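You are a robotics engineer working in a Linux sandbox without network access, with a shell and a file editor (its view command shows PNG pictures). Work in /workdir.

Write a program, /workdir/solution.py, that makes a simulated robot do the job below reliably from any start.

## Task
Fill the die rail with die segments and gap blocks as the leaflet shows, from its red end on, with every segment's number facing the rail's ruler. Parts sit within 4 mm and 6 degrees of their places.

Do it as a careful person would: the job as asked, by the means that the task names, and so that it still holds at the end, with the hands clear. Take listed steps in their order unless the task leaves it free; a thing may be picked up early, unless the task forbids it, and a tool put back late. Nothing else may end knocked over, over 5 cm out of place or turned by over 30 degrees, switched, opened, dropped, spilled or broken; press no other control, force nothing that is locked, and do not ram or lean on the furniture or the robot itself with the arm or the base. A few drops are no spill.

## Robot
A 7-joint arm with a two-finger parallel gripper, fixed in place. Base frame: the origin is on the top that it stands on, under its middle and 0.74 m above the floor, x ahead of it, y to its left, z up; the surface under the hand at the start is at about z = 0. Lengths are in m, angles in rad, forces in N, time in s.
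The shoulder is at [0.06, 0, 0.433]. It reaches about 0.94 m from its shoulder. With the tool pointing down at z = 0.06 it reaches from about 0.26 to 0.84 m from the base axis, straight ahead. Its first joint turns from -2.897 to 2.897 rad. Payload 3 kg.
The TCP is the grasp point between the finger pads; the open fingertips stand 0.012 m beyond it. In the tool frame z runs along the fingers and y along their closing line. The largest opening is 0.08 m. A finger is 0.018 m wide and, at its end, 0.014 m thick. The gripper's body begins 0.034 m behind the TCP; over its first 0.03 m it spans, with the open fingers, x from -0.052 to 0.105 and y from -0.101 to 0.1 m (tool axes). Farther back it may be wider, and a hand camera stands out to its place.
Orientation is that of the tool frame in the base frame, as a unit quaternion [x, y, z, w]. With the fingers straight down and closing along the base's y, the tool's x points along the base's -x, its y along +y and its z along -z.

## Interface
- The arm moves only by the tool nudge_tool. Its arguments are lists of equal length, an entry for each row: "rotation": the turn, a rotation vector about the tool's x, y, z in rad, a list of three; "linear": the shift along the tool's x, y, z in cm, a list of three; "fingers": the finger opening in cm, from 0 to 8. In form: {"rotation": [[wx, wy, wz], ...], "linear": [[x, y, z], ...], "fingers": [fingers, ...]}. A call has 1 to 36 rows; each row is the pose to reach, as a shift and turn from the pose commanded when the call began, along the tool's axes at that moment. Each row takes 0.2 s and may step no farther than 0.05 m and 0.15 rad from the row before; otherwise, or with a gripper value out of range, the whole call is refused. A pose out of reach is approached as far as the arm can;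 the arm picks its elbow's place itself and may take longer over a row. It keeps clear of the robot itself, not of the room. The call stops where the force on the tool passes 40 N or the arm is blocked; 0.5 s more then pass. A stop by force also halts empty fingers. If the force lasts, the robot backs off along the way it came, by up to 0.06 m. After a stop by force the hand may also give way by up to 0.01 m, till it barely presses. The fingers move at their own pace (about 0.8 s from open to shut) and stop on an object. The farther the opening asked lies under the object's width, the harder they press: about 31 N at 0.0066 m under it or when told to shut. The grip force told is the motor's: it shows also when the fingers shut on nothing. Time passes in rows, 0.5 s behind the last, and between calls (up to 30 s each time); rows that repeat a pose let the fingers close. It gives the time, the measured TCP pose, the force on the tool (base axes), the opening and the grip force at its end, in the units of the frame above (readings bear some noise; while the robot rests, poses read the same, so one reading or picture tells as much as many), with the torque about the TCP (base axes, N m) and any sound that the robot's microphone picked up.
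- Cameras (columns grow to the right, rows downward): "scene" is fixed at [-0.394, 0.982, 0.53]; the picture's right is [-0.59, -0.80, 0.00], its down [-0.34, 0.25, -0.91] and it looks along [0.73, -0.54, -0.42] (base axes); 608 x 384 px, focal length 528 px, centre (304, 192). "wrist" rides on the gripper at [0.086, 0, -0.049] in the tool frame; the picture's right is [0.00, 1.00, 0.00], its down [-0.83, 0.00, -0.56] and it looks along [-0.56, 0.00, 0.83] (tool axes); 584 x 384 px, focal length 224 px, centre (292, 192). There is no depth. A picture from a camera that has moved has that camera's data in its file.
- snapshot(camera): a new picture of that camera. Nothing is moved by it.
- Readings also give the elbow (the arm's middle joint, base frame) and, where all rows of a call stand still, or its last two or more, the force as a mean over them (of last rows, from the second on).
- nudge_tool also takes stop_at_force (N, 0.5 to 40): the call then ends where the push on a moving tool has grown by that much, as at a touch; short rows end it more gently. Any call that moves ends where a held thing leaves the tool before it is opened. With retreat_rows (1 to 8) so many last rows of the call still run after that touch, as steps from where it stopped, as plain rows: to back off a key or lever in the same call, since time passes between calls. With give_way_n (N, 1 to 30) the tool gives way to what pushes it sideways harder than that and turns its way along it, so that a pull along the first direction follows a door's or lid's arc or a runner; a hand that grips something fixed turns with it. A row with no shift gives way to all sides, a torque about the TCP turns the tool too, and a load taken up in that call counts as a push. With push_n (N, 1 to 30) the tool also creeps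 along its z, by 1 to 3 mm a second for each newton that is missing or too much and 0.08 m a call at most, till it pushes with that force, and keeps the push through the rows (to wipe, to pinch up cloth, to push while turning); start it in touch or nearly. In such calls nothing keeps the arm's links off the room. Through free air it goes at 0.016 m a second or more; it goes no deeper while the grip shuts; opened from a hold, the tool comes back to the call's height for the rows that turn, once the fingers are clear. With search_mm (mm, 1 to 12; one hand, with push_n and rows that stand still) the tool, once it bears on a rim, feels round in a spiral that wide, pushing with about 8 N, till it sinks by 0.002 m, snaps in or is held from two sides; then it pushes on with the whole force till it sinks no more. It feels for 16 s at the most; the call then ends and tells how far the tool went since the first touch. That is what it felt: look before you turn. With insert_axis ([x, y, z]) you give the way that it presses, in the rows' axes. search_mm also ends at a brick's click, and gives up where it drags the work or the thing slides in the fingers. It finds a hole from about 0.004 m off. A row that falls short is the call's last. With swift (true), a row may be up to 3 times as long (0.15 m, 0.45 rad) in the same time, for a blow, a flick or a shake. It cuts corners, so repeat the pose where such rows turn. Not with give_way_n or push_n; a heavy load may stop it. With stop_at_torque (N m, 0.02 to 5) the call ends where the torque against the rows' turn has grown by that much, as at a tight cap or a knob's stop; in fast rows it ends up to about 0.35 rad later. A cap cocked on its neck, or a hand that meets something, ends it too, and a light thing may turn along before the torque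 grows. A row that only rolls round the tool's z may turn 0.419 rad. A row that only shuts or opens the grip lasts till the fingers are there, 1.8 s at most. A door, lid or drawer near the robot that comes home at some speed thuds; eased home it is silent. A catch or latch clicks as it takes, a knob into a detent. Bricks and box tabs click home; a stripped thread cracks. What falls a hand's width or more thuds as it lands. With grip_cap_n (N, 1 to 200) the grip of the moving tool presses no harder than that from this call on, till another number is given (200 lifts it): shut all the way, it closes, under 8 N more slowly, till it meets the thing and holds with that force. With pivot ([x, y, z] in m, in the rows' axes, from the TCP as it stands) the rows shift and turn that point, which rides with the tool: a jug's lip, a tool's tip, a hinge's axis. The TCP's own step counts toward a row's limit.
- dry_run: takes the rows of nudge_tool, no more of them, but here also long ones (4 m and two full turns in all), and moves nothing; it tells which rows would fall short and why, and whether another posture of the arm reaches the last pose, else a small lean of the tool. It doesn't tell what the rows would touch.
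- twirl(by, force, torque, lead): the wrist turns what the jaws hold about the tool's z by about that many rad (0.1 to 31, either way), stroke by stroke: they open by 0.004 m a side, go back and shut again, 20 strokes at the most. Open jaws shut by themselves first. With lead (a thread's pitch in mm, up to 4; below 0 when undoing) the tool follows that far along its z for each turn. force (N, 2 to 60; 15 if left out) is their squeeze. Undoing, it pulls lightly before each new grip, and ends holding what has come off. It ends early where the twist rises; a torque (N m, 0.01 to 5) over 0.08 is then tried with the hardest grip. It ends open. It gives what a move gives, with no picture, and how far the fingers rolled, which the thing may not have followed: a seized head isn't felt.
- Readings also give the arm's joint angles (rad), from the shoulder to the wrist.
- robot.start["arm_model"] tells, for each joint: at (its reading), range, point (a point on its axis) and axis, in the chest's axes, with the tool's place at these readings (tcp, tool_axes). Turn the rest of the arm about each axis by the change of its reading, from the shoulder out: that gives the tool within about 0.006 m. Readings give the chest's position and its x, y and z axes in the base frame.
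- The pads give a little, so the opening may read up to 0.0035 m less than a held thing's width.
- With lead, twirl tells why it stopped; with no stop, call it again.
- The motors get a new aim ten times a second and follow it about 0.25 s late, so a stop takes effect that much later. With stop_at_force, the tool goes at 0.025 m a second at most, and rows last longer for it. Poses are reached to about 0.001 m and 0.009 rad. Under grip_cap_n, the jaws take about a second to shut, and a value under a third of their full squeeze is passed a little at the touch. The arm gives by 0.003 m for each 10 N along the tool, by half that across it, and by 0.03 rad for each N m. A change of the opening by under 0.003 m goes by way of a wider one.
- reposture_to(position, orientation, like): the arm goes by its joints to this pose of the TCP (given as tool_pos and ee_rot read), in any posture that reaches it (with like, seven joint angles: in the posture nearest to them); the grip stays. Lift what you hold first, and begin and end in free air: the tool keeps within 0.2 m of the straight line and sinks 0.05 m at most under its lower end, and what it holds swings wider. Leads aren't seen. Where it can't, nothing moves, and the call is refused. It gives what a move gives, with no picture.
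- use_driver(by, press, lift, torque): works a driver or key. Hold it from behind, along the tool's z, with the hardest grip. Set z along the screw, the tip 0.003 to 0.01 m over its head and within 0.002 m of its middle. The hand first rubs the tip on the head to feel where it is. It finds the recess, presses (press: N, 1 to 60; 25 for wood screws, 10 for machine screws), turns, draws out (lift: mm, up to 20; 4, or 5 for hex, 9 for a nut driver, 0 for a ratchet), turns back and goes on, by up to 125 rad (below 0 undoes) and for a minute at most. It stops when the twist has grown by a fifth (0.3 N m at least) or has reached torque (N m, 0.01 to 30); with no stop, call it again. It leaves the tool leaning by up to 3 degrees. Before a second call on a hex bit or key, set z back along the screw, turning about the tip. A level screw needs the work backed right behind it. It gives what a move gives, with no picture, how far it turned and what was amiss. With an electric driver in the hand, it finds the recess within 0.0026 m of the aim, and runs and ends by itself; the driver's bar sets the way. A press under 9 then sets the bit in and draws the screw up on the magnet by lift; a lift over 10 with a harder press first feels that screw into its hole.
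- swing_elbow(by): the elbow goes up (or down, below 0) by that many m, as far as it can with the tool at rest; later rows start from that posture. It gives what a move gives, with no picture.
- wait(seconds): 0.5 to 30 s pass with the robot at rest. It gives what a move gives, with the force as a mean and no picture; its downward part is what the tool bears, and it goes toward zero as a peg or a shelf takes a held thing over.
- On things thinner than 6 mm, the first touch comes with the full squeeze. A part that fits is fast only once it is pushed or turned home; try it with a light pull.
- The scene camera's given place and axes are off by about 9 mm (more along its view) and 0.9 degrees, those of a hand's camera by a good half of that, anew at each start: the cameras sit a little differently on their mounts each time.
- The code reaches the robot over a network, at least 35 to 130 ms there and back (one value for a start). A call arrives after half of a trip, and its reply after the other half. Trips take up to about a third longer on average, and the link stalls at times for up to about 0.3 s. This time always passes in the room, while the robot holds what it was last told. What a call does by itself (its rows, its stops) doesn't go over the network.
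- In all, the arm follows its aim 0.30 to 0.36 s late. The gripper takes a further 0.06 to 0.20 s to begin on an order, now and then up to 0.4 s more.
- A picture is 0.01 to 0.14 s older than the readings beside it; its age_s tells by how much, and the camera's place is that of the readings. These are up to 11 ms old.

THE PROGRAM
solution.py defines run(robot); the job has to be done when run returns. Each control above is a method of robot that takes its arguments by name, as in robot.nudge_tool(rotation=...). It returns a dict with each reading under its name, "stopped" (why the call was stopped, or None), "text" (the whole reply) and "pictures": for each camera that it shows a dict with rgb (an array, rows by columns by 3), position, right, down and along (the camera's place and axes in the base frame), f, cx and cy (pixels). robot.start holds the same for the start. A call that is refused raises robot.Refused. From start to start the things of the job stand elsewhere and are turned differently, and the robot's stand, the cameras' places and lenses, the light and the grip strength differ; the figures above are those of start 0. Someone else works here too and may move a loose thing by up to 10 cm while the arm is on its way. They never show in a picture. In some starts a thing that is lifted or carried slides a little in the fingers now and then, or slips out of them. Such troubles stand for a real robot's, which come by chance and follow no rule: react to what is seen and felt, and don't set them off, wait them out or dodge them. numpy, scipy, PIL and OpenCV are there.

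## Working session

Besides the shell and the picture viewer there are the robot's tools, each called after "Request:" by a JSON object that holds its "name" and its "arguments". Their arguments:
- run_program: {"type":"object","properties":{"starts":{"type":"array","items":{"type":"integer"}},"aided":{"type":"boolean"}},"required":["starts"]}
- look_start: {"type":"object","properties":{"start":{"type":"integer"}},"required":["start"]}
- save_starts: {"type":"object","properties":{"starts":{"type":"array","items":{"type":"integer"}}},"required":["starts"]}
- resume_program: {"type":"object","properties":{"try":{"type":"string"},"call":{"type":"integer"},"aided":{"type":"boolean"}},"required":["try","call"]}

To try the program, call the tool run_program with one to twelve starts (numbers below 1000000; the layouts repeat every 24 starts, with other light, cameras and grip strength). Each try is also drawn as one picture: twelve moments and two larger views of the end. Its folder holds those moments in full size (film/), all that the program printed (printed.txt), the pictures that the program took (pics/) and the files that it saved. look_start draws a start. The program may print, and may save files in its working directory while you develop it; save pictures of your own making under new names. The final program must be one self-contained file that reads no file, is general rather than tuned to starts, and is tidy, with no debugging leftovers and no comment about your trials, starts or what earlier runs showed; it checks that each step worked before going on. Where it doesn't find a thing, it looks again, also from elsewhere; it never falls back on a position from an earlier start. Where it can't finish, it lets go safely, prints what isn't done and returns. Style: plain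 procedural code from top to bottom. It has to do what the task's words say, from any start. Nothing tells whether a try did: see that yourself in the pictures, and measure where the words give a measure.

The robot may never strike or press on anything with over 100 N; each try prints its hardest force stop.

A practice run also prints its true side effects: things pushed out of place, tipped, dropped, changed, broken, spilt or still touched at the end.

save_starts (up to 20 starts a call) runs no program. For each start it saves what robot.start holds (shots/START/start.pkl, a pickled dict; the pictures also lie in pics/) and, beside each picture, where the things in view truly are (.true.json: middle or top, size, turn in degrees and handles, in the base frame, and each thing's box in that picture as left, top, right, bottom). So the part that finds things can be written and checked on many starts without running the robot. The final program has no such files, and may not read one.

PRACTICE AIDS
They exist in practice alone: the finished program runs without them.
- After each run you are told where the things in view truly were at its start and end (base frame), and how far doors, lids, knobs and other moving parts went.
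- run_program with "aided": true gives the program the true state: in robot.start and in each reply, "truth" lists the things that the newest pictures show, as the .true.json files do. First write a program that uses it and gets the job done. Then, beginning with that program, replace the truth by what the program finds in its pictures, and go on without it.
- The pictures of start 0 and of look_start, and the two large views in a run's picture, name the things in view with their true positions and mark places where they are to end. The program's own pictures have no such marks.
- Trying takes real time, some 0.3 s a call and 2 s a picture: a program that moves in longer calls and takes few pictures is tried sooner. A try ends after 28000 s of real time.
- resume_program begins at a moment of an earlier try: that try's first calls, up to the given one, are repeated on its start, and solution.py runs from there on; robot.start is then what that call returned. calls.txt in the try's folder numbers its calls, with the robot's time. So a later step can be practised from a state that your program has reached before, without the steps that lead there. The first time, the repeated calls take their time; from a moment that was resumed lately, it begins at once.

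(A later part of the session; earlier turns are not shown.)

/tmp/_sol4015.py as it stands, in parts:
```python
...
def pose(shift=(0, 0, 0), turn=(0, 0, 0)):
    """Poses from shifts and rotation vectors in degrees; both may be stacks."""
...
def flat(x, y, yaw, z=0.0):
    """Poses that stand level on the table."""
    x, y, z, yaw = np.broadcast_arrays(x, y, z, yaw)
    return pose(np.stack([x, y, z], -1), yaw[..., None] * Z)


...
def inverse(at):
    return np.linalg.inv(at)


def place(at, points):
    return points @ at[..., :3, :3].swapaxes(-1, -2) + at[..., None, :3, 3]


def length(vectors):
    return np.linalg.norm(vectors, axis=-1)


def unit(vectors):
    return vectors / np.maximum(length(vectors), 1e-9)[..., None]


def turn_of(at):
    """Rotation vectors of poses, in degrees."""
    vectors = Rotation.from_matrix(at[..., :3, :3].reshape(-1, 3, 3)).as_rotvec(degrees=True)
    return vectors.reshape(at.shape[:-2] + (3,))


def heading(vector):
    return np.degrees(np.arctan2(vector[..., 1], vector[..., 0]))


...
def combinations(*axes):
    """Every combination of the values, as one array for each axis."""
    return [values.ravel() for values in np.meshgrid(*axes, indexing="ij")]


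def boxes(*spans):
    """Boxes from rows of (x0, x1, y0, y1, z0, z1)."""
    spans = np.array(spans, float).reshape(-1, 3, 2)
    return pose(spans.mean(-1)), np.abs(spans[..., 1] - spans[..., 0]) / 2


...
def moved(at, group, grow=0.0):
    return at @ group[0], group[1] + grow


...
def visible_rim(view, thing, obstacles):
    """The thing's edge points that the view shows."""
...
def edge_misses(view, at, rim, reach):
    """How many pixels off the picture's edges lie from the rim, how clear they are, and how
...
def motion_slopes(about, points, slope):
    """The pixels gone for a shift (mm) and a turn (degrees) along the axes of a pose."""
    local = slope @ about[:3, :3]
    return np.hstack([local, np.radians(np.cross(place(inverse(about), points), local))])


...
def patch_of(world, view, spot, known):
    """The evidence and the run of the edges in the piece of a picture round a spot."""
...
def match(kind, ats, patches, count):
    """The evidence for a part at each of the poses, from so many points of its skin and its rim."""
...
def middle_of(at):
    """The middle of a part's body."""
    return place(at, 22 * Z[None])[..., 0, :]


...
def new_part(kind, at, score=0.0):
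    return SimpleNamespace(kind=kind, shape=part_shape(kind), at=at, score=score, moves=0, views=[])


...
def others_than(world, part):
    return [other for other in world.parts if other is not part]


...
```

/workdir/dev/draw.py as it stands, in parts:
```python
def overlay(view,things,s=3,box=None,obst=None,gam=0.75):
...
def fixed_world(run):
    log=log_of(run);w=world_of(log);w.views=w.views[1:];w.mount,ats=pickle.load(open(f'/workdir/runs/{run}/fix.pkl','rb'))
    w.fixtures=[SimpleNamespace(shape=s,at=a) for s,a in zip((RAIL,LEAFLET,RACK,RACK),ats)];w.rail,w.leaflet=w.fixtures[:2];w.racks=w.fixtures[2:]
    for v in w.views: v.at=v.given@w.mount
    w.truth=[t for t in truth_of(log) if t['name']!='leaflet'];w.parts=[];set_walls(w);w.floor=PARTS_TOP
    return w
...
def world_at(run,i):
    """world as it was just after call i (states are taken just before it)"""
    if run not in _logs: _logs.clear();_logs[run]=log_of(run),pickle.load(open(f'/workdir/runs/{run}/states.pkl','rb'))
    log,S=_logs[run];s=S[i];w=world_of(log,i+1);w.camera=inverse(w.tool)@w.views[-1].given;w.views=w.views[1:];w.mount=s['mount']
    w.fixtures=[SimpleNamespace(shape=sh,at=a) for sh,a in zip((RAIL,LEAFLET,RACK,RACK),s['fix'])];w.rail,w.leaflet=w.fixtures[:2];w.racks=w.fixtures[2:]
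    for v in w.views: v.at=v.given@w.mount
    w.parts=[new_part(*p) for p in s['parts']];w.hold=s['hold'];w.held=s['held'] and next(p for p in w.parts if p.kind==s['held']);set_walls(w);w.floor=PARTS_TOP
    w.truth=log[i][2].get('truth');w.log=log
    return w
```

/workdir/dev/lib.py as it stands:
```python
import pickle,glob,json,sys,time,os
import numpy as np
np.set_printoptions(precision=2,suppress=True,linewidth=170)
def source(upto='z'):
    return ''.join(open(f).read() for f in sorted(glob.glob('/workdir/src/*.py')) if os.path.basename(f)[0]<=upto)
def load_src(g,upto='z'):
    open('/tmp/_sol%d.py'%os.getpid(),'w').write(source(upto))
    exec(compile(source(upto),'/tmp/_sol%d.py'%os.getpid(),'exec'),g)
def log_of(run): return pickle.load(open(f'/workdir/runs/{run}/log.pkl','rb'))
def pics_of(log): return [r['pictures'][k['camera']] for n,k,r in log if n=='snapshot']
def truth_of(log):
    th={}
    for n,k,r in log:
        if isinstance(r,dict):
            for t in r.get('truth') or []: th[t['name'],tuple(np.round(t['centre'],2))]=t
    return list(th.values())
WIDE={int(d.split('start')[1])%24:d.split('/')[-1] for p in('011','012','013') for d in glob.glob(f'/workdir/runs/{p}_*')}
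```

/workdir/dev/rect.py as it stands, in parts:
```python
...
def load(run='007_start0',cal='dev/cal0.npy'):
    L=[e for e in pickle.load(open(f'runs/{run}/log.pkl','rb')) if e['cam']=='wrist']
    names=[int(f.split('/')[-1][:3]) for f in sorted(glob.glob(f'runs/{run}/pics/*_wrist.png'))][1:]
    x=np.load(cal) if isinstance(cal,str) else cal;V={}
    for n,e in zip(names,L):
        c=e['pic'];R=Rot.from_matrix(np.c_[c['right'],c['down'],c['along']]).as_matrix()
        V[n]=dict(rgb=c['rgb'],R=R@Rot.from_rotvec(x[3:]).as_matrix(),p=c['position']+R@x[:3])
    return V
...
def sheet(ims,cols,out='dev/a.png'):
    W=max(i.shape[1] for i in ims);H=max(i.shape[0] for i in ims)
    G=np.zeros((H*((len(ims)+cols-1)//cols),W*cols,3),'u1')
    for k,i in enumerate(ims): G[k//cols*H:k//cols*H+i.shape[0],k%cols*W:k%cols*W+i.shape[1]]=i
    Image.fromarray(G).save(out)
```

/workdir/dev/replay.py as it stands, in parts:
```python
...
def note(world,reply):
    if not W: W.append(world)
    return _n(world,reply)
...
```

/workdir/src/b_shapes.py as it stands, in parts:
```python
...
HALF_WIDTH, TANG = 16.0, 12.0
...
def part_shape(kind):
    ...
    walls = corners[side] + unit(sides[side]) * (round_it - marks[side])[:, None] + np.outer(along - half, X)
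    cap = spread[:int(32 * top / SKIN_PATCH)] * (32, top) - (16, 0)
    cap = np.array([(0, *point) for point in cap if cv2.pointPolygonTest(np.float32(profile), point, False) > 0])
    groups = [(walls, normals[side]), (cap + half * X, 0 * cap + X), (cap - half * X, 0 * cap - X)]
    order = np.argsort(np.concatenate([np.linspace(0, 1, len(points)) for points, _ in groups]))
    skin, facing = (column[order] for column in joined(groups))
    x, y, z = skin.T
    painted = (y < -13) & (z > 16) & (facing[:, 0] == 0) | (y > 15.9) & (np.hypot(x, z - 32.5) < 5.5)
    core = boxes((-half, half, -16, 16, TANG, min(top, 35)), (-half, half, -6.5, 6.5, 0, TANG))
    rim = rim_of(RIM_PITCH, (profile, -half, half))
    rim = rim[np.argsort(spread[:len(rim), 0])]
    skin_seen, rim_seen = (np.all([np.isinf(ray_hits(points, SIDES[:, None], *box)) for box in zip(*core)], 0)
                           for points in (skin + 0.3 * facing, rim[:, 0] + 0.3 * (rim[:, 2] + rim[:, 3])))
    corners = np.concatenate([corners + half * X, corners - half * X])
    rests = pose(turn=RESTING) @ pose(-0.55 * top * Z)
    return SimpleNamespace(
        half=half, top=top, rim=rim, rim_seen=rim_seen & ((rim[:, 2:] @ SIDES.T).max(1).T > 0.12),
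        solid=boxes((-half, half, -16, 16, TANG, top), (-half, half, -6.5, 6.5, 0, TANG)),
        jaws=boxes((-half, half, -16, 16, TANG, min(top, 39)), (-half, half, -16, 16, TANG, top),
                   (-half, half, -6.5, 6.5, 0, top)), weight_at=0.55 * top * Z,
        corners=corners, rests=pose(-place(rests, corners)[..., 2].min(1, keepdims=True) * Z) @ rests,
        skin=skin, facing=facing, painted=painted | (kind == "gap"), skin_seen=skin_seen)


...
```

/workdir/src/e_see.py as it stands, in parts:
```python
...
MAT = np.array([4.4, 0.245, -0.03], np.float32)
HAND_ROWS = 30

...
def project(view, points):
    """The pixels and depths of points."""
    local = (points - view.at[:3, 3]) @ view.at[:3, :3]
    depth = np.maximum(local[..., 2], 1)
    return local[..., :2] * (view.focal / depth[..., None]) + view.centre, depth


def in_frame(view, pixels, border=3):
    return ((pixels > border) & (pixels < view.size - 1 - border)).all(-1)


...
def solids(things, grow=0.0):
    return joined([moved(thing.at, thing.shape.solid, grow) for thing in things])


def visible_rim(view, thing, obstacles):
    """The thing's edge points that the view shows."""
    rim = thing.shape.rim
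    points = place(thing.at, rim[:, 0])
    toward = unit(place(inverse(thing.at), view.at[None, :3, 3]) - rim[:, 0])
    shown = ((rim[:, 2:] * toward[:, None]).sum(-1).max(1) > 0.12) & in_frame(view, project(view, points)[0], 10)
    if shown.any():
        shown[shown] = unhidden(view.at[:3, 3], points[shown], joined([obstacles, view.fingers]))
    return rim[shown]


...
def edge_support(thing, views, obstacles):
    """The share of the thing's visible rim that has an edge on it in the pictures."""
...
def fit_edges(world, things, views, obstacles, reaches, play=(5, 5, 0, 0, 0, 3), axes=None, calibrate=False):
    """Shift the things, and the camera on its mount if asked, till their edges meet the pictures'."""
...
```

View /workdir/dev/a.png

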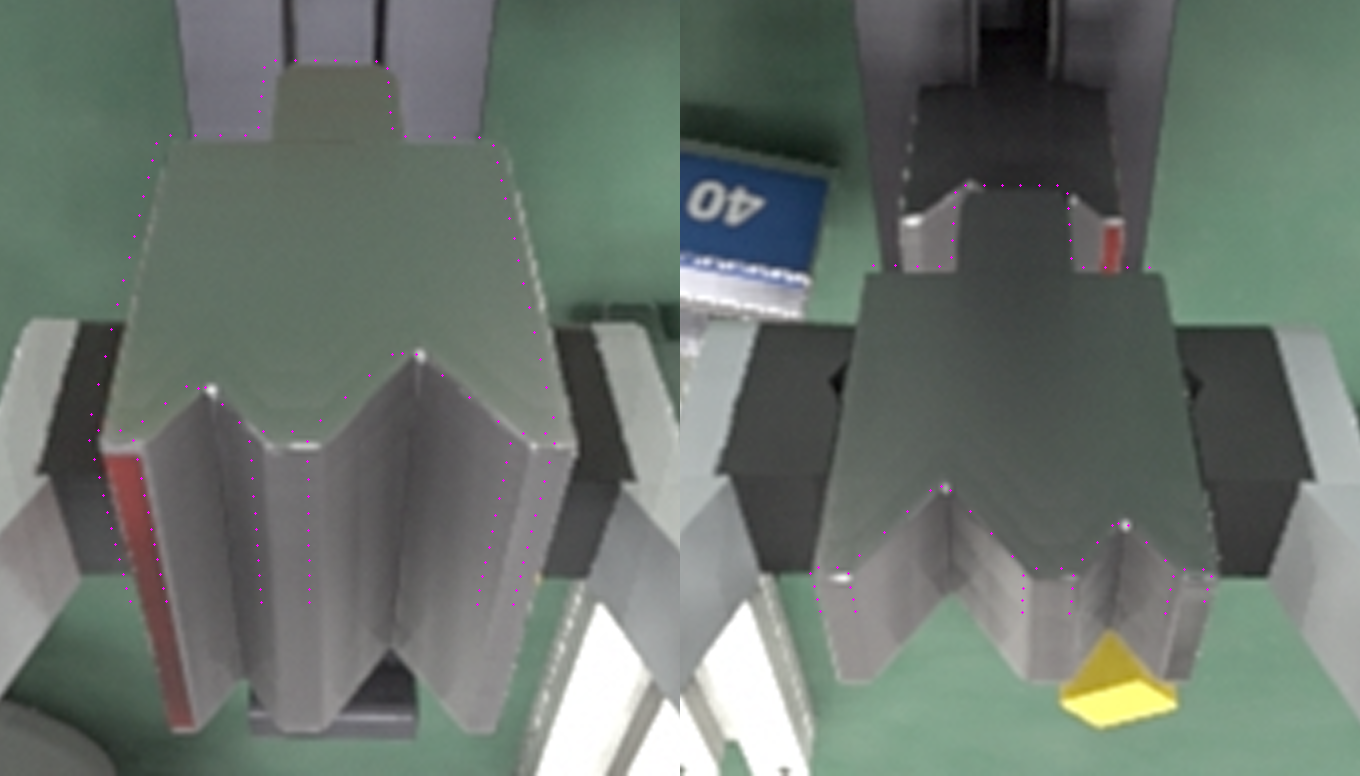

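```bash
cd /workdir && cat > dev/t_cmd.py <<'E'
import sys;sys.path.insert(0,'dev')
from lib import *
load_src(globals());exec(open('dev/draw.py').read())
log=log_of(sys.argv[1]);w=SimpleNamespace();cmd=None;prev=None
for i,(n,k,r) in enumerate(log[:int(sys.argv[3])]):
    if not isinstance(r,dict) or 'tool_pos' not in r: continue
    note(w,r)
    if n=='reposture_to': cmd=pose(np.array(k['position'])*1000,Rotation.from_quat(k['orientation']).as_rotvec(degrees=True))
    elif n=='nudge_tool' and cmd is not None:
        cmd=cmd@pose(np.array(k['linear'][-1])*10,np.degrees(k['rotation'][-1]))
        if r['stopped']: cmd=None
    if cmd is not None and i>=int(sys.argv[2]): print(i,n[:5],'moved',(w.tool-prev)[:3,3],'meas-cmd',(w.tool-cmd)[:3,3],turn_of(w.tool@inverse(cmd)),w.force)
    prev=w.tool
E
python dev/t_cmd.py 016_start75 88 153
```

```text
88 nudge moved [-0.2  0.   0.2] meas-cmd [0.14 0.07 0.49] [-0.    0.11 -0.23] [-0.08 -0.01  0.16]
89 repos moved [135.5 -68.9  -9.9] meas-cmd [ 0.04 -0.23  0.43] [-0.03  0.25 -0.28] [-0.3 -0.2 -0.1]
90 repos moved [ 107.4 -114.1   -8.7] meas-cmd [-0.43 -0.31  0.1 ] [ 0.13  0.3  -0.11] [-0.1  0.5 -0.1]
92 nudge moved [  0.1   0.  -78.9] meas-cmd [-1.1  -0.35  1.3 ] [ 0.09 -0.21  0.04] [ 0.  -1.  -0.2]
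93 nudge moved [ 0.5  1.4 -1. ] meas-cmd [-0.85  0.84  1.5 ] [0.11 0.04 0.19] [1.1 1.1 1.3]
94 nudge moved [ 0.  -0.1  0. ] meas-cmd [-0.85  0.74  1.5 ] [0.11 0.04 0.19] [0.03 0.25 0.04]
95 nudge moved [ 0.7 -3.  78.6] meas-cmd [ 0.52 -1.11  0.2 ] [0.   0.   0.08] [ 0.1 -0.3 -3.8]
96 repos moved [-0.4 -0.7 38.6] meas-cmd [-0.22 -0.22 -0.62] [ 0.01 -0.06  0.14] [ 0.1  0.3 -4. ]
97 repos moved [-120.4   16.9  -28.9] meas-cmd [-0.14  0.11  0.35] [-0.08 -0.04 -0.31] [-0.1  0.8 -3.9]
98 repos moved [-155.8    3.5  -10.1] meas-cmd [ 0.26 -0.23  0.4 ] [ 0.17  0.19 -0.32] [-0.2 -0.5 -4.4]
100 nudge moved [1.1 1.  2. ] meas-cmd [ 0.12 -0.03  0.68] [-0.06 -0.13  0.2 ] [-0.2  0.2 -4.1]
101 nudge moved [-3.  -2.6 -0.4] meas-cmd [-0.19  0.39 -0.05] [ 0.23 -0.24  0.25] [ 1.5  0.7 -4.1]
102 nudge moved [ 0.6 -0.7  0.7] meas-cmd [ 0.08  0.12 -0.07] [ 0.14 -0.01  0.18] [-0.2 -0.1 -4.8]
103 nudge moved [ -0.5   0.6 -55. ] meas-cmd [-0.13  0.58 -0.09] [-0.04  0.42  0.08] [-0.5  0.5 -4.5]
109 repos moved [  -3.  -191.5    4.9] meas-cmd [ 0.01 -0.    0.  ] [ 0.13 -0.09 -0.11] [-0.7 -0.3 -0.8]
111 nudge moved [  0.   -0.7 -79.2] meas-cmd [ 0.11 -0.59  0.8 ] [ 0.27 -0.18 -0.16] [-0.5  0.5  0.8]
112 nudge moved [ 0.3  2.  -1.1] meas-cmd [0.39 0.64 0.5 ] [ 0.07  0.25 -0.22] [-0.8  0.2  0. ]
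113 nudge moved [-0.1 -0.1  0. ] meas-cmd [0.29 0.54 0.5 ] [-0.02  0.11 -0.22] [ 0.15 -0.32  0.29]
114 nudge moved [-0.6 -2.  80.1] meas-cmd [ 0.04 -0.23  0.3 ] [-0.02  0.11 -0.22] [ 0.4 -0.4 -2.6]
115 repos moved [-24.9 165.5  -1.7] meas-cmd [0.14 0.04 0.1 ] [-0.04  0.11  0.04] [-0.4  0.  -2.5]
117 repos moved [-90.3 171.7  -4.9] meas-cmd [-0.38 -0.12 -0.28] [-0.08 -0.04  0.09] [-0.8  0.6 -1.5]
119 nudge moved [-0.3 -1.6  1.6] meas-cmd [-0.02 -0.8   0.45] [ 0.12 -0.13 -0.13] [ 1.2  0.2 -0.7]
120 nudge moved [ -0.4   1.9 -73.2] meas-cmd [ 0.12  0.58 -0.01] [ 0.29 -0.1   0.15] [-0.4  0.2 -2.1]
122 repos moved [ 0.1 -1.5 73.1] meas-cmd [-0.14 -0.18 -0.56] [0.17 0.03 0.29] [ 0.4  0.7 -2.2]
124 nudge moved [-0.8 -0.4  2.8] meas-cmd [-0.6  -0.3   0.72] [0.19 0.24 0.06] [ 0.4 -0.3 -1.8]
125 nudge moved [  1.6   0.2 -74.2] meas-cmd [ 0.22  0.03 -0.2 ] [-0.04 -0.15 -0.14] [-1.2 -0.4 -2.4]
127 repos moved [-0.4  0.8 74.5] meas-cmd [0.03 0.09 0.28] [-0.27 -0.28 -0.2 ] [ 0.2  0.7 -2.6]
129 nudge moved [ 0.3  0.4 -0.2] meas-cmd [-0.12  0.08  0.53] [-0.01 -0.17  0.08] [-0.1 -0.2 -1.7]
130 nudge moved [  0.   -0.1 -73.1] meas-cmd [-0.07 -0.03 -0.32] [ 0.23 -0.07 -0.15] [ 0.  -0.2 -2.2]
134 repos moved [-14.1 -10.  117.2] meas-cmd [-0.01  0.03  0.21] [ 0.03 -0.11 -0.09] [-0.1 -0.1  0. ]
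136 repos moved [27.5  0.3  0.4] meas-cmd [0.23 0.18 0.61] [ 0.11 -0.03  0.09] [-1.1 -0.1  0.3]
138 nudge moved [-0.2  0.  -0.3] meas-cmd [0.03 0.18 0.31] [ 0.11 -0.03 -0.02] [ 0.1  -0.01  0.28]
139 repos moved [-15.3   7.4 -64. ] meas-cmd [ 0.21  0.38 -0.2 ] [-0.17 -0.19  0.  ] [ 0.  -0.6  0.2]
141 nudge moved [  0.3   0.5 -79.8] meas-cmd [ 0.91  0.65 -0.2 ] [ 0.   -0.   -0.07] [-0.6  1.2 -0.2]
142 nudge moved [0. 0. 0.] meas-cmd [ 0.91  0.65 -0.2 ] [ 0.   -0.   -0.07] [ 0.05 -0.02  0.44]
143 nudge moved [-1.7 -0.9 79.8] meas-cmd [-0.49  0.25 -0.2 ] [ 0.   -0.   -0.07] [ 0.3  0.  -1.5]
144 repos moved [  94.5 -167.4   -2.1] meas-cmd [ 0.04  0.64 -0.3 ] [-0.06 -0.15 -0.21] [ 0.   0.6 -1.7]
146 nudge moved [-0.2 -1.5  0.4] meas-cmd [ 0.18  0.01 -0.27] [-0.12  0.21 -0.36] [ 0.5  0.1 -1.9]
147 nudge moved [-3.6 -3.1  1.1] meas-cmd [-0.46 -0.86  0.28] [0.04 0.04 0.01] [ 0.5  0.  -1.8]
148 nudge moved [ 0.3  1.7 -0.5] meas-cmd [-0.78 -0.06  0.32] [ 0.2  -0.14 -0.14] [-0.2 -0.4 -1.7]
149 nudge moved [  0.8  -0.3 -54.9] meas-cmd [-0.18  0.63  0.45] [ 0.08  0.07 -0.28] [-0.1 -0.3 -1.5]
150 nudge moved [ 2.7  2.5 -0.3] meas-cmd [-1.59 -0.98  0.29] [ 0.16  0.11 -0.02] [-2.7 -2.1  0.1]
151 nudge moved [ 0.8  0.5 -0.1] meas-cmd [-0.79 -0.48  0.19] [ 0.16  0.11 -0.02] [-0.72 -0.64  0.02]
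152 nudge moved [-0.1  0.6 54.9] meas-cmd [0.36 0.65 0.42] [0.23 0.15 0.24] [ 0.1 -0.4 -0.6]
```

```bash
cd /workdir && python - <<'E'
import sys;sys.path.insert(0,'dev')
from lib import *
from rect import sheet
ims=[]
for r,i in(('016_start75',99),('016_start75',91),('016_start90',None),('015_start49',None)):
    L=log_of(r)
    if i is None: i=[j for j,e in enumerate(L) if e[0]=='snapshot'][12]
    ims.append(L[i][2]['pictures']['wrist']['rgb'])
sheet(ims,2)
E
```

```text
(no output)
```

View /workdir/dev/a.png

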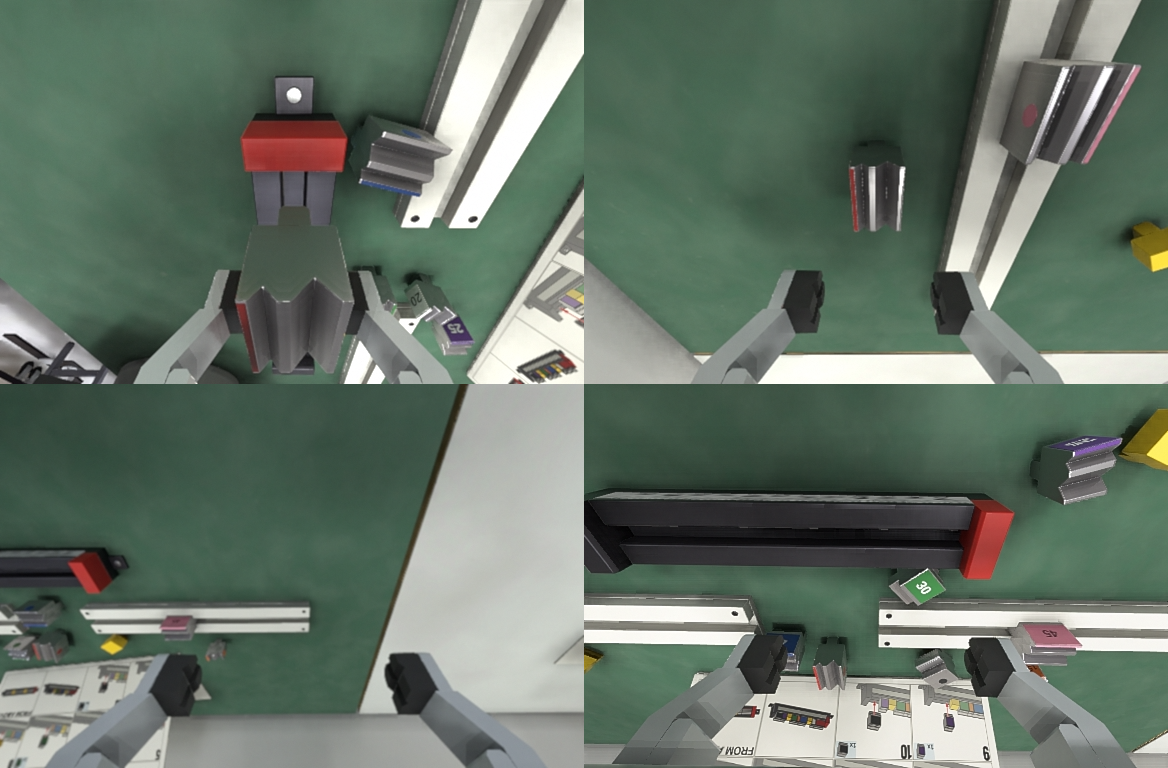

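```bash
cd /workdir && sed -i 's/^HAND_ROWS = 30/HAND_ROWS = 3/' src/e_see.py && python - <<'E'
import re
s=open('src/e_see.py').read()
s=s.replace("in_frame(view, project(view, points)[0], 10)","in_frame(view, project(view, points)[0], 4)")
open('src/e_see.py','w').write(s)
E
cat > dev/t_h2.py <<'E'
import sys;sys.path.insert(0,'dev')
from lib import *
from rect import sheet
load_src(globals());exec(open('dev/draw.py').read())
def fit(w,p,view,at):
    q=new_part(p.kind,at)
    fit_edges(w,[q],[view],solids([q],-0.6),(4,3,3,2,2,1.5,1.5),(2,1,2,0.3,2,0.3),w.tool)
    q.score=edge_support(q,[view],solids([q],-0.6));return q
ims=[]
for run in('016_start75','016_start90'):
  S=pickle.load(open(f'runs/{run}/states.pkl','rb'));log=log_of(run)
  for i in [i for i in S if log[i][0]=='snapshot' and S[i]['held'] and not S[i-4]['held'] or log[i][0]=='snapshot' and S[i]['held'] and i<100]:
    w=world_at(run,i);p=w.held;view=w.views[-1];at=w.tool@w.hold
    t=time.time();q=fit(w,p,view,at);ch=inverse(w.tool)@q.at@inverse(w.hold)
    print(run,i,p.kind,ch[:3,3],turn_of(ch),round(q.score,2),time.time()-t)
    ims.append(overlay(view,[q],3,(190,190,400,384)))
    w.parts=others_than(w,p)
    patch=patch_of(w,view,middle_of(at),[])
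    dx,dz,pt=combinations(np.arange(-12,13,2.),np.arange(-12,13,2.),np.arange(-24,25,4.))
    ats=w.tool@pose(np.c_[dx,0*dx,dz],np.outer(pt,Y))@w.hold
    t=time.time();sc=match(p.kind,ats,[patch],400);o=np.argsort(-sc)[:6];print('   t',time.time()-t)
    for j in o:
        q=fit(w,p,view,ats[j]);ch=inverse(w.tool)@q.at@inverse(w.hold)
        print('    ',dx[j],dz[j],pt[j],sc[j].round(2),'->',ch[:3,3],turn_of(ch),round(q.score,2))
    q=fit(w,p,view,at@flat(0,0,180.));print('   flipped',q.score)
sheet(ims,2)
E
python dev/t_h2.py
```

```text
016_start75 99 red [ 0.33  1.1  -1.11] [-0.28 -0.02  0.09] 0.83 0.031070947647094727
   t 0.19534659385681152
     -4.0 2.0 0.0 1.96 -> [ 0.44  1.02 -1.19] [-0.16 -0.02  0.21] 0.84
     -2.0 0.0 0.0 1.83 -> [ 0.33  1.1  -1.12] [-0.25 -0.02  0.09] 0.82
     0.0 0.0 0.0 1.83 -> [ 0.33  1.1  -1.11] [-0.28 -0.02  0.09] 0.83
     -10.0 4.0 -8.0 1.81 -> [-2.41  0.92  0.38] [-0.26 -1.75 -0.54] 0.5
     -8.0 2.0 0.0 1.78 -> [-6.53 -0.37  1.64] [ 0.4  -1.54 -0.96] 0.38
     -12.0 4.0 -4.0 1.75 -> [-2.63  0.9   0.21] [ 0.11 -1.1  -0.37] 0.54
   flipped 0.69377990430622
016_start75 116 white [-0.17  1.29 -0.58] [ 0.56 -0.13  0.04] 0.8 0.01956462860107422
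   t 0.08565640449523926
     -8.0 4.0 -4.0 2.19 -> [-8.76  0.32  3.97] [-0.12 -2.8   0.54] 0.28
     -4.0 2.0 -4.0 2.12 -> [ 0.01  1.22 -0.71] [ 0.22 -0.24  0.27] 0.74
     -6.0 2.0 4.0 2.03 -> [-1.52  0.86  0.34] [-0.47  1.61  0.23] 0.46
     -12.0 6.0 -8.0 1.96 -> [-10.15   0.36   4.58] [ 0.29 -5.3   0.27] 0.28
     -2.0 0.0 0.0 1.95 -> [-0.18  1.31 -0.56] [ 0.44 -0.12  0.04] 0.77
     -8.0 4.0 -8.0 1.91 -> [-7.67  0.08  3.81] [-0.32 -6.04  0.47] 0.29
   flipped 0.6129032258064516
016_start75 145 white [ 0.03  0.36 -0.65] [ 0.46 -0.9   0.01] 0.78 0.018573522567749023
   t 0.1102755069732666
     -6.0 2.0 0.0 2.41 -> [-0.41  0.49 -0.35] [ 0.32 -0.48 -0.15] 0.76
     -10.0 4.0 0.0 2.35 -> [-0.5   0.51 -0.31] [ 0.27 -0.47 -0.14] 0.73
     -10.0 4.0 -4.0 2.31 -> [-0.68  0.5  -0.2 ] [ 0.24 -0.4  -0.21] 0.73
     -2.0 0.0 0.0 2.23 -> [ 0.03  0.35 -0.65] [ 0.48 -0.89  0.04] 0.78
     -8.0 4.0 -4.0 2.21 -> [-0.39  0.52 -0.38] [ 0.21 -0.54 -0.34] 0.75
     -4.0 2.0 -4.0 2.21 -> [ 0.    0.5  -0.64] [ 0.3  -0.84 -0.49] 0.8
   flipped 0.5818181818181818
016_start90 84 red [-0.85  0.32 -1.83] [-0.12 -2.54 -0.21] 0.61 0.030635833740234375
   t 0.15711474418640137
     -12.0 6.0 -4.0 4.85 -> [-14.53   0.67   7.1 ] [ 0.56 -3.35  0.84] 0.15
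     -12.0 8.0 -8.0 4.64 -> [-12.71   0.22   7.9 ] [ 0.6 -5.7 -0.2] 0.16
     -10.0 6.0 -4.0 4.57 -> [-4.56 -0.22  4.02] [-0.37  2.01  0.05] 0.27
     -2.0 0.0 0.0 4.54 -> [-0.91  0.31 -1.96] [-0.08 -2.86 -0.09] 0.6
     -10.0 6.0 -8.0 4.53 -> [-7.58  0.88  3.39] [ 0.65 -4.27 -0.28] 0.24
     -4.0 2.0 -4.0 4.49 -> [-0.94  0.36 -1.45] [-0.11 -1.83 -0.31] 0.61
   flipped 0.4808743169398907
```

View /workdir/dev/a.png

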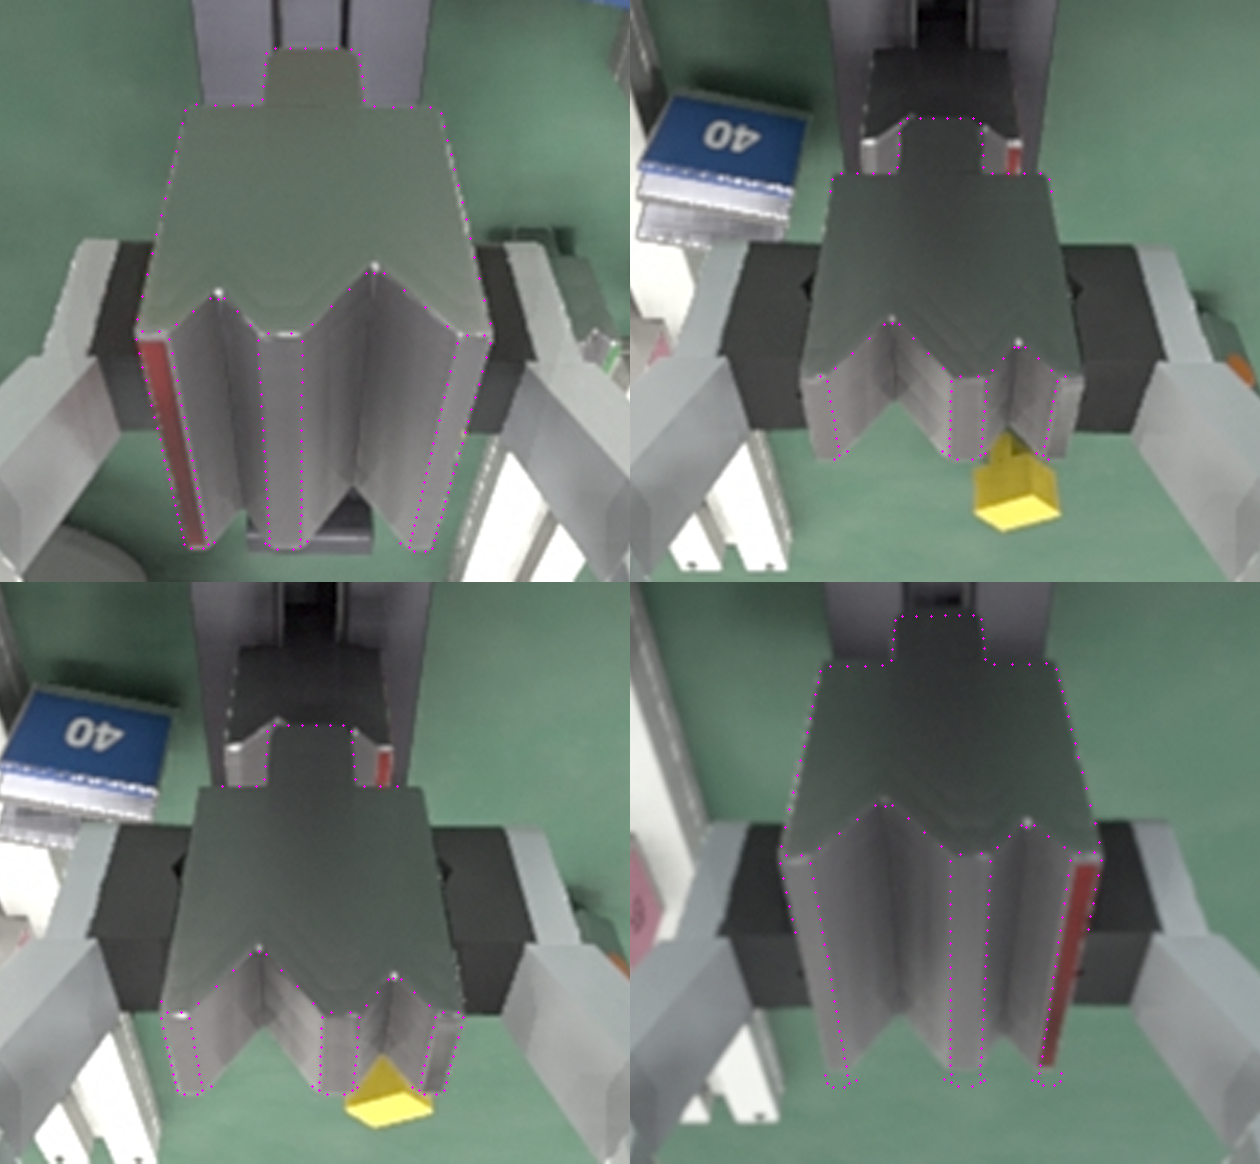

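```bash
cd /workdir && python - <<'E'
s=open('src/b_shapes.py').read()
s=s.replace("""    core = boxes((-half, half, -16, 16, TANG, min(top, 35)), (-half, half, -6.5, 6.5, 0, TANG))""","""    core = boxes((-half, half, -16, 16, TANG, min(top, 35)), (-half, half, -6.5, 6.5, 0, TANG))""")
s=s.replace("half=half, top=top, rim=rim,","half=half, top=top, core=core, rim=rim,")
open('src/b_shapes.py','w').write(s)
E
cat > dev/t_h2.py <<'E'
import sys;sys.path.insert(0,'dev')
from lib import *
from rect import sheet
load_src(globals());exec(open('dev/draw.py').read())
def fit(w,p,view,at,reaches):
    q=new_part(p.kind,at)
    fit_edges(w,[q],[view],moved(q.at,q.shape.core,-0.6),reaches,(4,1,4,0.3,6,0.3),w.tool)
    q.score=edge_support(q,[view],moved(q.at,q.shape.core,-0.6));return q
rng=np.random.default_rng(0)
for run in('016_start75','016_start90'):
  S=pickle.load(open(f'runs/{run}/states.pkl','rb'));log=log_of(run)
  for i in [i for i in S if log[i][0]=='snapshot' and S[i]['held'] and not S[i-4]['held'] or log[i][0]=='snapshot' and S[i]['held'] and i<100]:
    w=world_at(run,i);p=w.held;view=w.views[-1];at=w.tool@w.hold
    for reaches in((4,3,3,2,2,1.5,1.5),(8,8,6,6,4,4,3,2,1.5),(14,12,10,8,6,5,4,3,2,1.5)):
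        t=time.time();q=fit(w,p,view,at,reaches);ch=inverse(w.tool)@q.at@inverse(w.hold)
        print(run,i,p.kind,ch[:3,3],turn_of(ch),round(q.score,2),round(time.time()-t,3),end=' basin:')
        for sc in(1,2,3,5):
            ok=0;bad=0
            for _ in range(16):
                d=rng.uniform(-1,1,3)*sc
                r=fit(w,p,view,w.tool@pose((d[0],0,d[1]),2*d[2]*Y)@w.hold,reaches);e=inverse(q.at)@r.at
                g=length(place(e,p.shape.corners)-p.shape.corners).max()<1.2;ok+=g
                if not g: bad=max(bad,r.score)
            print(ok,'(%.2f)'%bad,end=' ')
        print()
E
python dev/t_h2.py
```

```text
016_start75 99 red [ 0.35  1.12 -1.11] [-0.28  0.01  0.04] 0.81 0.056 basin:16 (0.00) 15 (0.51) 14 (0.62) 5 (0.59) 
016_start75 99 red [ 0.35  1.1  -1.12] [-0.27  0.04  0.03] 0.82 0.038 basin:16 (0.00) 16 (0.00) 16 (0.00) 14 (0.49) 
016_start75 99 red [ 0.38  1.11 -1.13] [-0.28  0.04  0.01] 0.82 0.042 basin:16 (0.00) 16 (0.00) 16 (0.00) 15 (0.44) 
016_start75 116 white [-0.1   1.31 -0.61] [ 0.55 -0.12  0.03] 0.82 0.018 basin:16 (0.00) 16 (0.00) 11 (0.49) 7 (0.59) 
016_start75 116 white [-0.08  1.3  -0.62] [ 0.58 -0.18 -0.09] 0.81 0.025 basin:16 (0.00) 16 (0.00) 16 (0.00) 12 (0.50) 
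016_start75 116 white [-0.02  1.28 -0.66] [ 0.58 -0.16 -0.16] 0.82 0.03 basin:16 (0.00) 16 (0.00) 16 (0.00) 13 (0.37) 
016_start75 145 white [ 0.04  0.36 -0.62] [ 0.53 -0.67 -0.02] 0.78 0.021 basin:16 (0.00) 15 (0.57) 11 (0.79) 8 (0.51) 
016_start75 145 white [ 0.06  0.37 -0.64] [ 0.51 -0.74 -0.06] 0.79 0.029 basin:16 (0.00) 16 (0.00) 14 (0.61) 7 (0.76) 
016_start75 145 white [ 0.08  0.37 -0.66] [ 0.51 -0.73 -0.01] 0.8 0.03 basin:16 (0.00) 13 (0.49) 10 (0.75) 11 (0.62) 
016_start90 84 red [-0.7   0.35 -1.43] [-0.03 -1.45 -0.4 ] 0.57 0.026 basin:16 (0.00) 14 (0.49) 9 (0.52) 3 (0.53) 
016_start90 84 red [-0.73  0.38 -1.29] [ 0.04 -1.14 -0.35] 0.56 0.042 basin:16 (0.00) 16 (0.00) 16 (0.00) 11 (0.53) 
016_start90 84 red [-0.77  0.38 -1.29] [ 0.02 -1.17 -0.36] 0.56 0.038 basin:16 (0.00) 14 (0.52) 14 (0.53) 12 (0.52) 
```

```bash
cd /workdir && cat > dev/t_h3.py <<'E'
import sys;sys.path.insert(0,'dev')
from lib import *
from rect import sheet
load_src(globals());exec(open('dev/draw.py').read())
w=world_at('016_start90',84);p=w.held;view=w.views[-1];p.at=w.tool@w.hold
print(view.focal,view.centre,w.mount[:3,3],turn_of(w.mount),[t for t in w.truth if 'red' in t['name']],middle_of(p.at)-Z,heading(p.at[:3,0]))
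ims=[overlay(view,[p],4,(215,180,370,384),moved(p.at,p.shape.core,-.6))]
fit_edges(w,[p],[view],moved(p.at,p.shape.core,-0.6),(8,8,6,6,4,4,3,2,1.5),(4,1,4,0.3,6,0.3),w.tool)
ims+=[overlay(view,[p],4,(215,180,370,384),moved(p.at,p.shape.core,-.6))]
sheet(ims,2)
for r in sorted(glob.glob('runs/01[456]*')):
    c=log_of(r[5:])[0][2]['pictures']['wrist'];print(r[5:],c['f'],c['cx'],c['cy'],end=' | ')
E
python dev/t_h3.py
```

```text
224.0 [291.5 191.5] [-0.5   0.86  2.44] [-0.05  0.18  0.34] [{'name': 'red die segment', 'centre': [0.51, -0.165, 0.099], 'size': [0.05, 0.032, 0.042], 'yaw': -180.0, 'tilt': 0, 'foot_top_z': [0.078, 0.12]}] [ 509.74 -165.3    98.3 ] -179.28131894624673
014_start48 224.0 292.0 192.0 | 014_start50 224.0 292.0 192.0 | 015_start49 224.0 292.0 192.0 | 015_start51 224.0 292.0 192.0 | 015_start52 224.0 292.0 192.0 | 015_start53 224.0 292.0 192.0 | 015_start54 224.0 292.0 192.0 | 015_start55 224.0 292.0 192.0 | 015_start56 224.0 292.0 192.0 | 015_start57 224.0 292.0 192.0 | 015_start59 224.0 292.0 192.0 | 015_start65 224.0 292.0 192.0 | 015_start69 224.0 292.0 192.0 | 015_start82 224.0 292.0 192.0 | 016_start75 224.0 292.0 192.0 | 016_start90 224.0 292.0 192.0 | 
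```

View /workdir/dev/a.png

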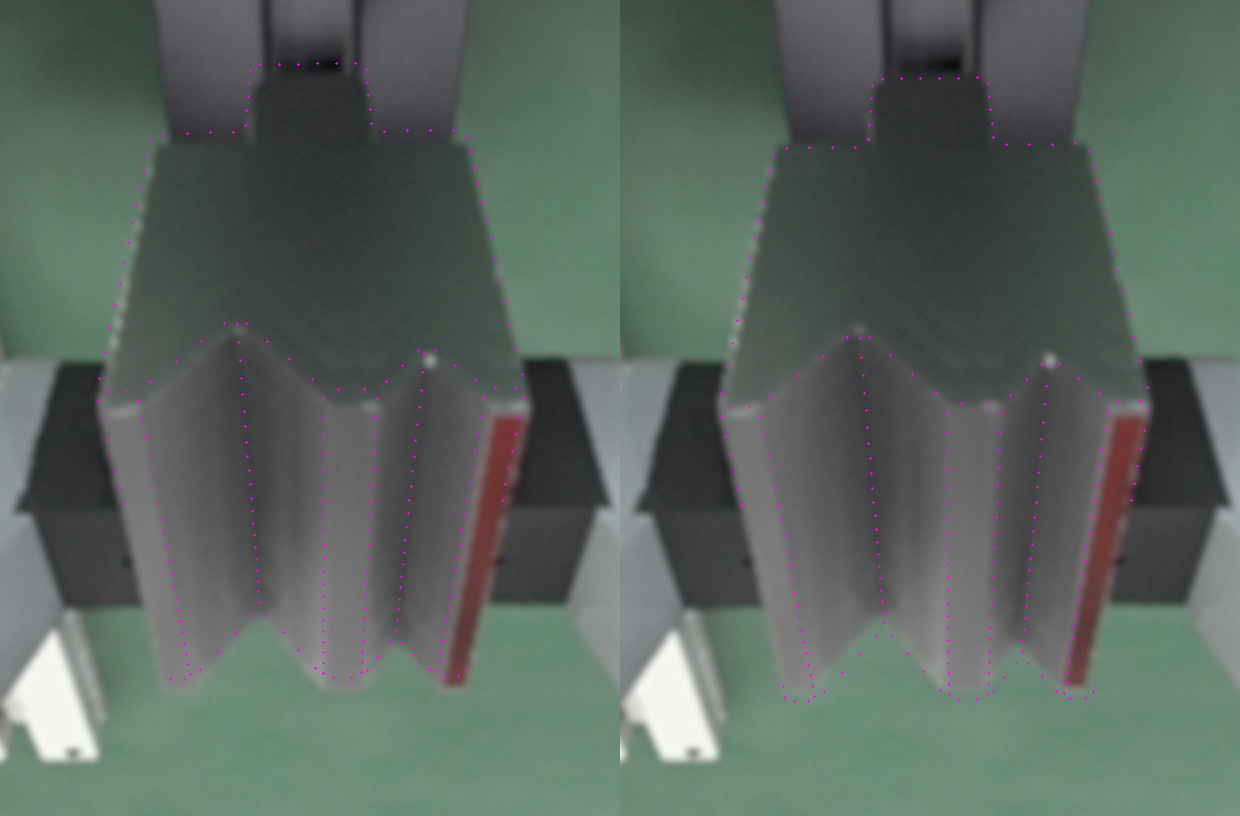

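```bash
cd /workdir && cat > dev/t_lens.py <<'E'
import sys;sys.path.insert(0,'dev')
from lib import *
load_src(globals());exec(open('dev/draw.py').read())
def test(name,w):
    ob=solids(w.fixtures,-0.6);R=[];M=[];C=[]
    for v in w.views:
        for k,t in enumerate(w.fixtures):
            rim=visible_rim(v,t,ob)
            if not len(rim): continue
            miss,clear,points,slope=edge_misses(v,t.at,rim,3)
            px=project(v,points)[0];ac=unit(project(v,points+rim[:,1]@t.at[:3,:3].T)[0]-px)[:,::-1]*(1,-1)
            rows=np.zeros((len(rim),12+6+4));rows[:,3*k:3*k+3]=motion_slopes(t.at,points,slope)[:,[0,1,5]];rows[:,12:18]=-motion_slopes(v.at,points,slope)
            d=px-v.centre;rad=(d*ac).sum(1);rows[:,18]=rad/100;rows[:,19]=rad*(d**2).sum(1)/224**2/100;rows[:,20:22]=ac
            R.append(rows);M.append(miss);C.append(clear)
    R,M,C=map(np.concatenate,(R,M,C));out=[]
    for n in(18,20,22):
        x=np.zeros(n)
        for _ in range(8):
            wt=C/(1+((M-R[:,:n]@x)/.6)**2);x=np.linalg.solve((R[:,:n].T*wt)@R[:,:n]+1e-3*np.eye(n),(R[:,:n].T*wt)@M)
        out.append((np.median(np.abs(M-R[:,:n]@x)).round(3),x[12:15],x[18:]))
    print(name,len(w.views),out[0][0],*out[1],'|',out[2][0],out[2][2])
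for r in('016_start75','016_start90'): test(r,world_at(r,80))
for r in sorted(glob.glob('runs/01[45]*/fix.pkl'))[:10]: test(r.split('/')[1],fixed_world(r.split('/')[1]))
E
python dev/t_lens.py
```

```text
016_start75 27 0.423 0.423 [-0.32  0.26  0.18] [0.03 0.01] | 0.423 [0.03 0.   0.02 0.05]
016_start90 30 0.484 0.487 [ 0.1  -0.25  0.26] [-0.07  0.03] | 0.488 [-0.1   0.03  0.03 -0.36]
014_start48 37 0.365 0.365 [ 0.46 -0.35  0.37] [-0.06  0.04] | 0.365 [-0.08  0.03  0.05 -0.2 ]
014_start50 31 0.424 0.423 [ 0.45 -0.25  0.11] [-0.1   0.14] | 0.42 [-0.11  0.15  0.22 -0.01]
015_start49 23 0.371 0.369 [-0.01 -0.15  0.03] [-0.01  0.03] | 0.363 [-0.    0.02 -0.25  0.07]
015_start51 24 0.332 0.333 [0.1  0.01 0.24] [-0.1   0.05] | 0.33 [-0.06  0.04 -0.05  0.32]
015_start52 24 0.407 0.407 [-0.05 -0.05  0.33] [-0.07 -0.05] | 0.407 [-0.03 -0.05  0.18 -0.02]
015_start53 26 0.339 0.339 [-0.35 -0.04  0.06] [ 0.1  -0.05] | 0.339 [ 0.1  -0.05  0.    0.  ]
015_start54 24 0.402 0.4 [-0.1  -0.26  0.26] [-0.13  0.03] | 0.401 [-0.11  0.04  0.18  0.06]
015_start55 25 0.473 0.47 [ 0.2  -0.25 -0.05] [0.09 0.02] | 0.47 [ 0.07  0.03 -0.14 -0.01]
015_start56 26 0.394 0.391 [ 0.02 -0.16  0.29] [-0.04 -0.1 ] | 0.393 [-0.02 -0.12 -0.1   0.15]
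015_start57 26 0.394 0.392 [-0.2  -0.02  0.04] [-0.03  0.06] | 0.392 [-0.    0.05 -0.23  0.19]
```

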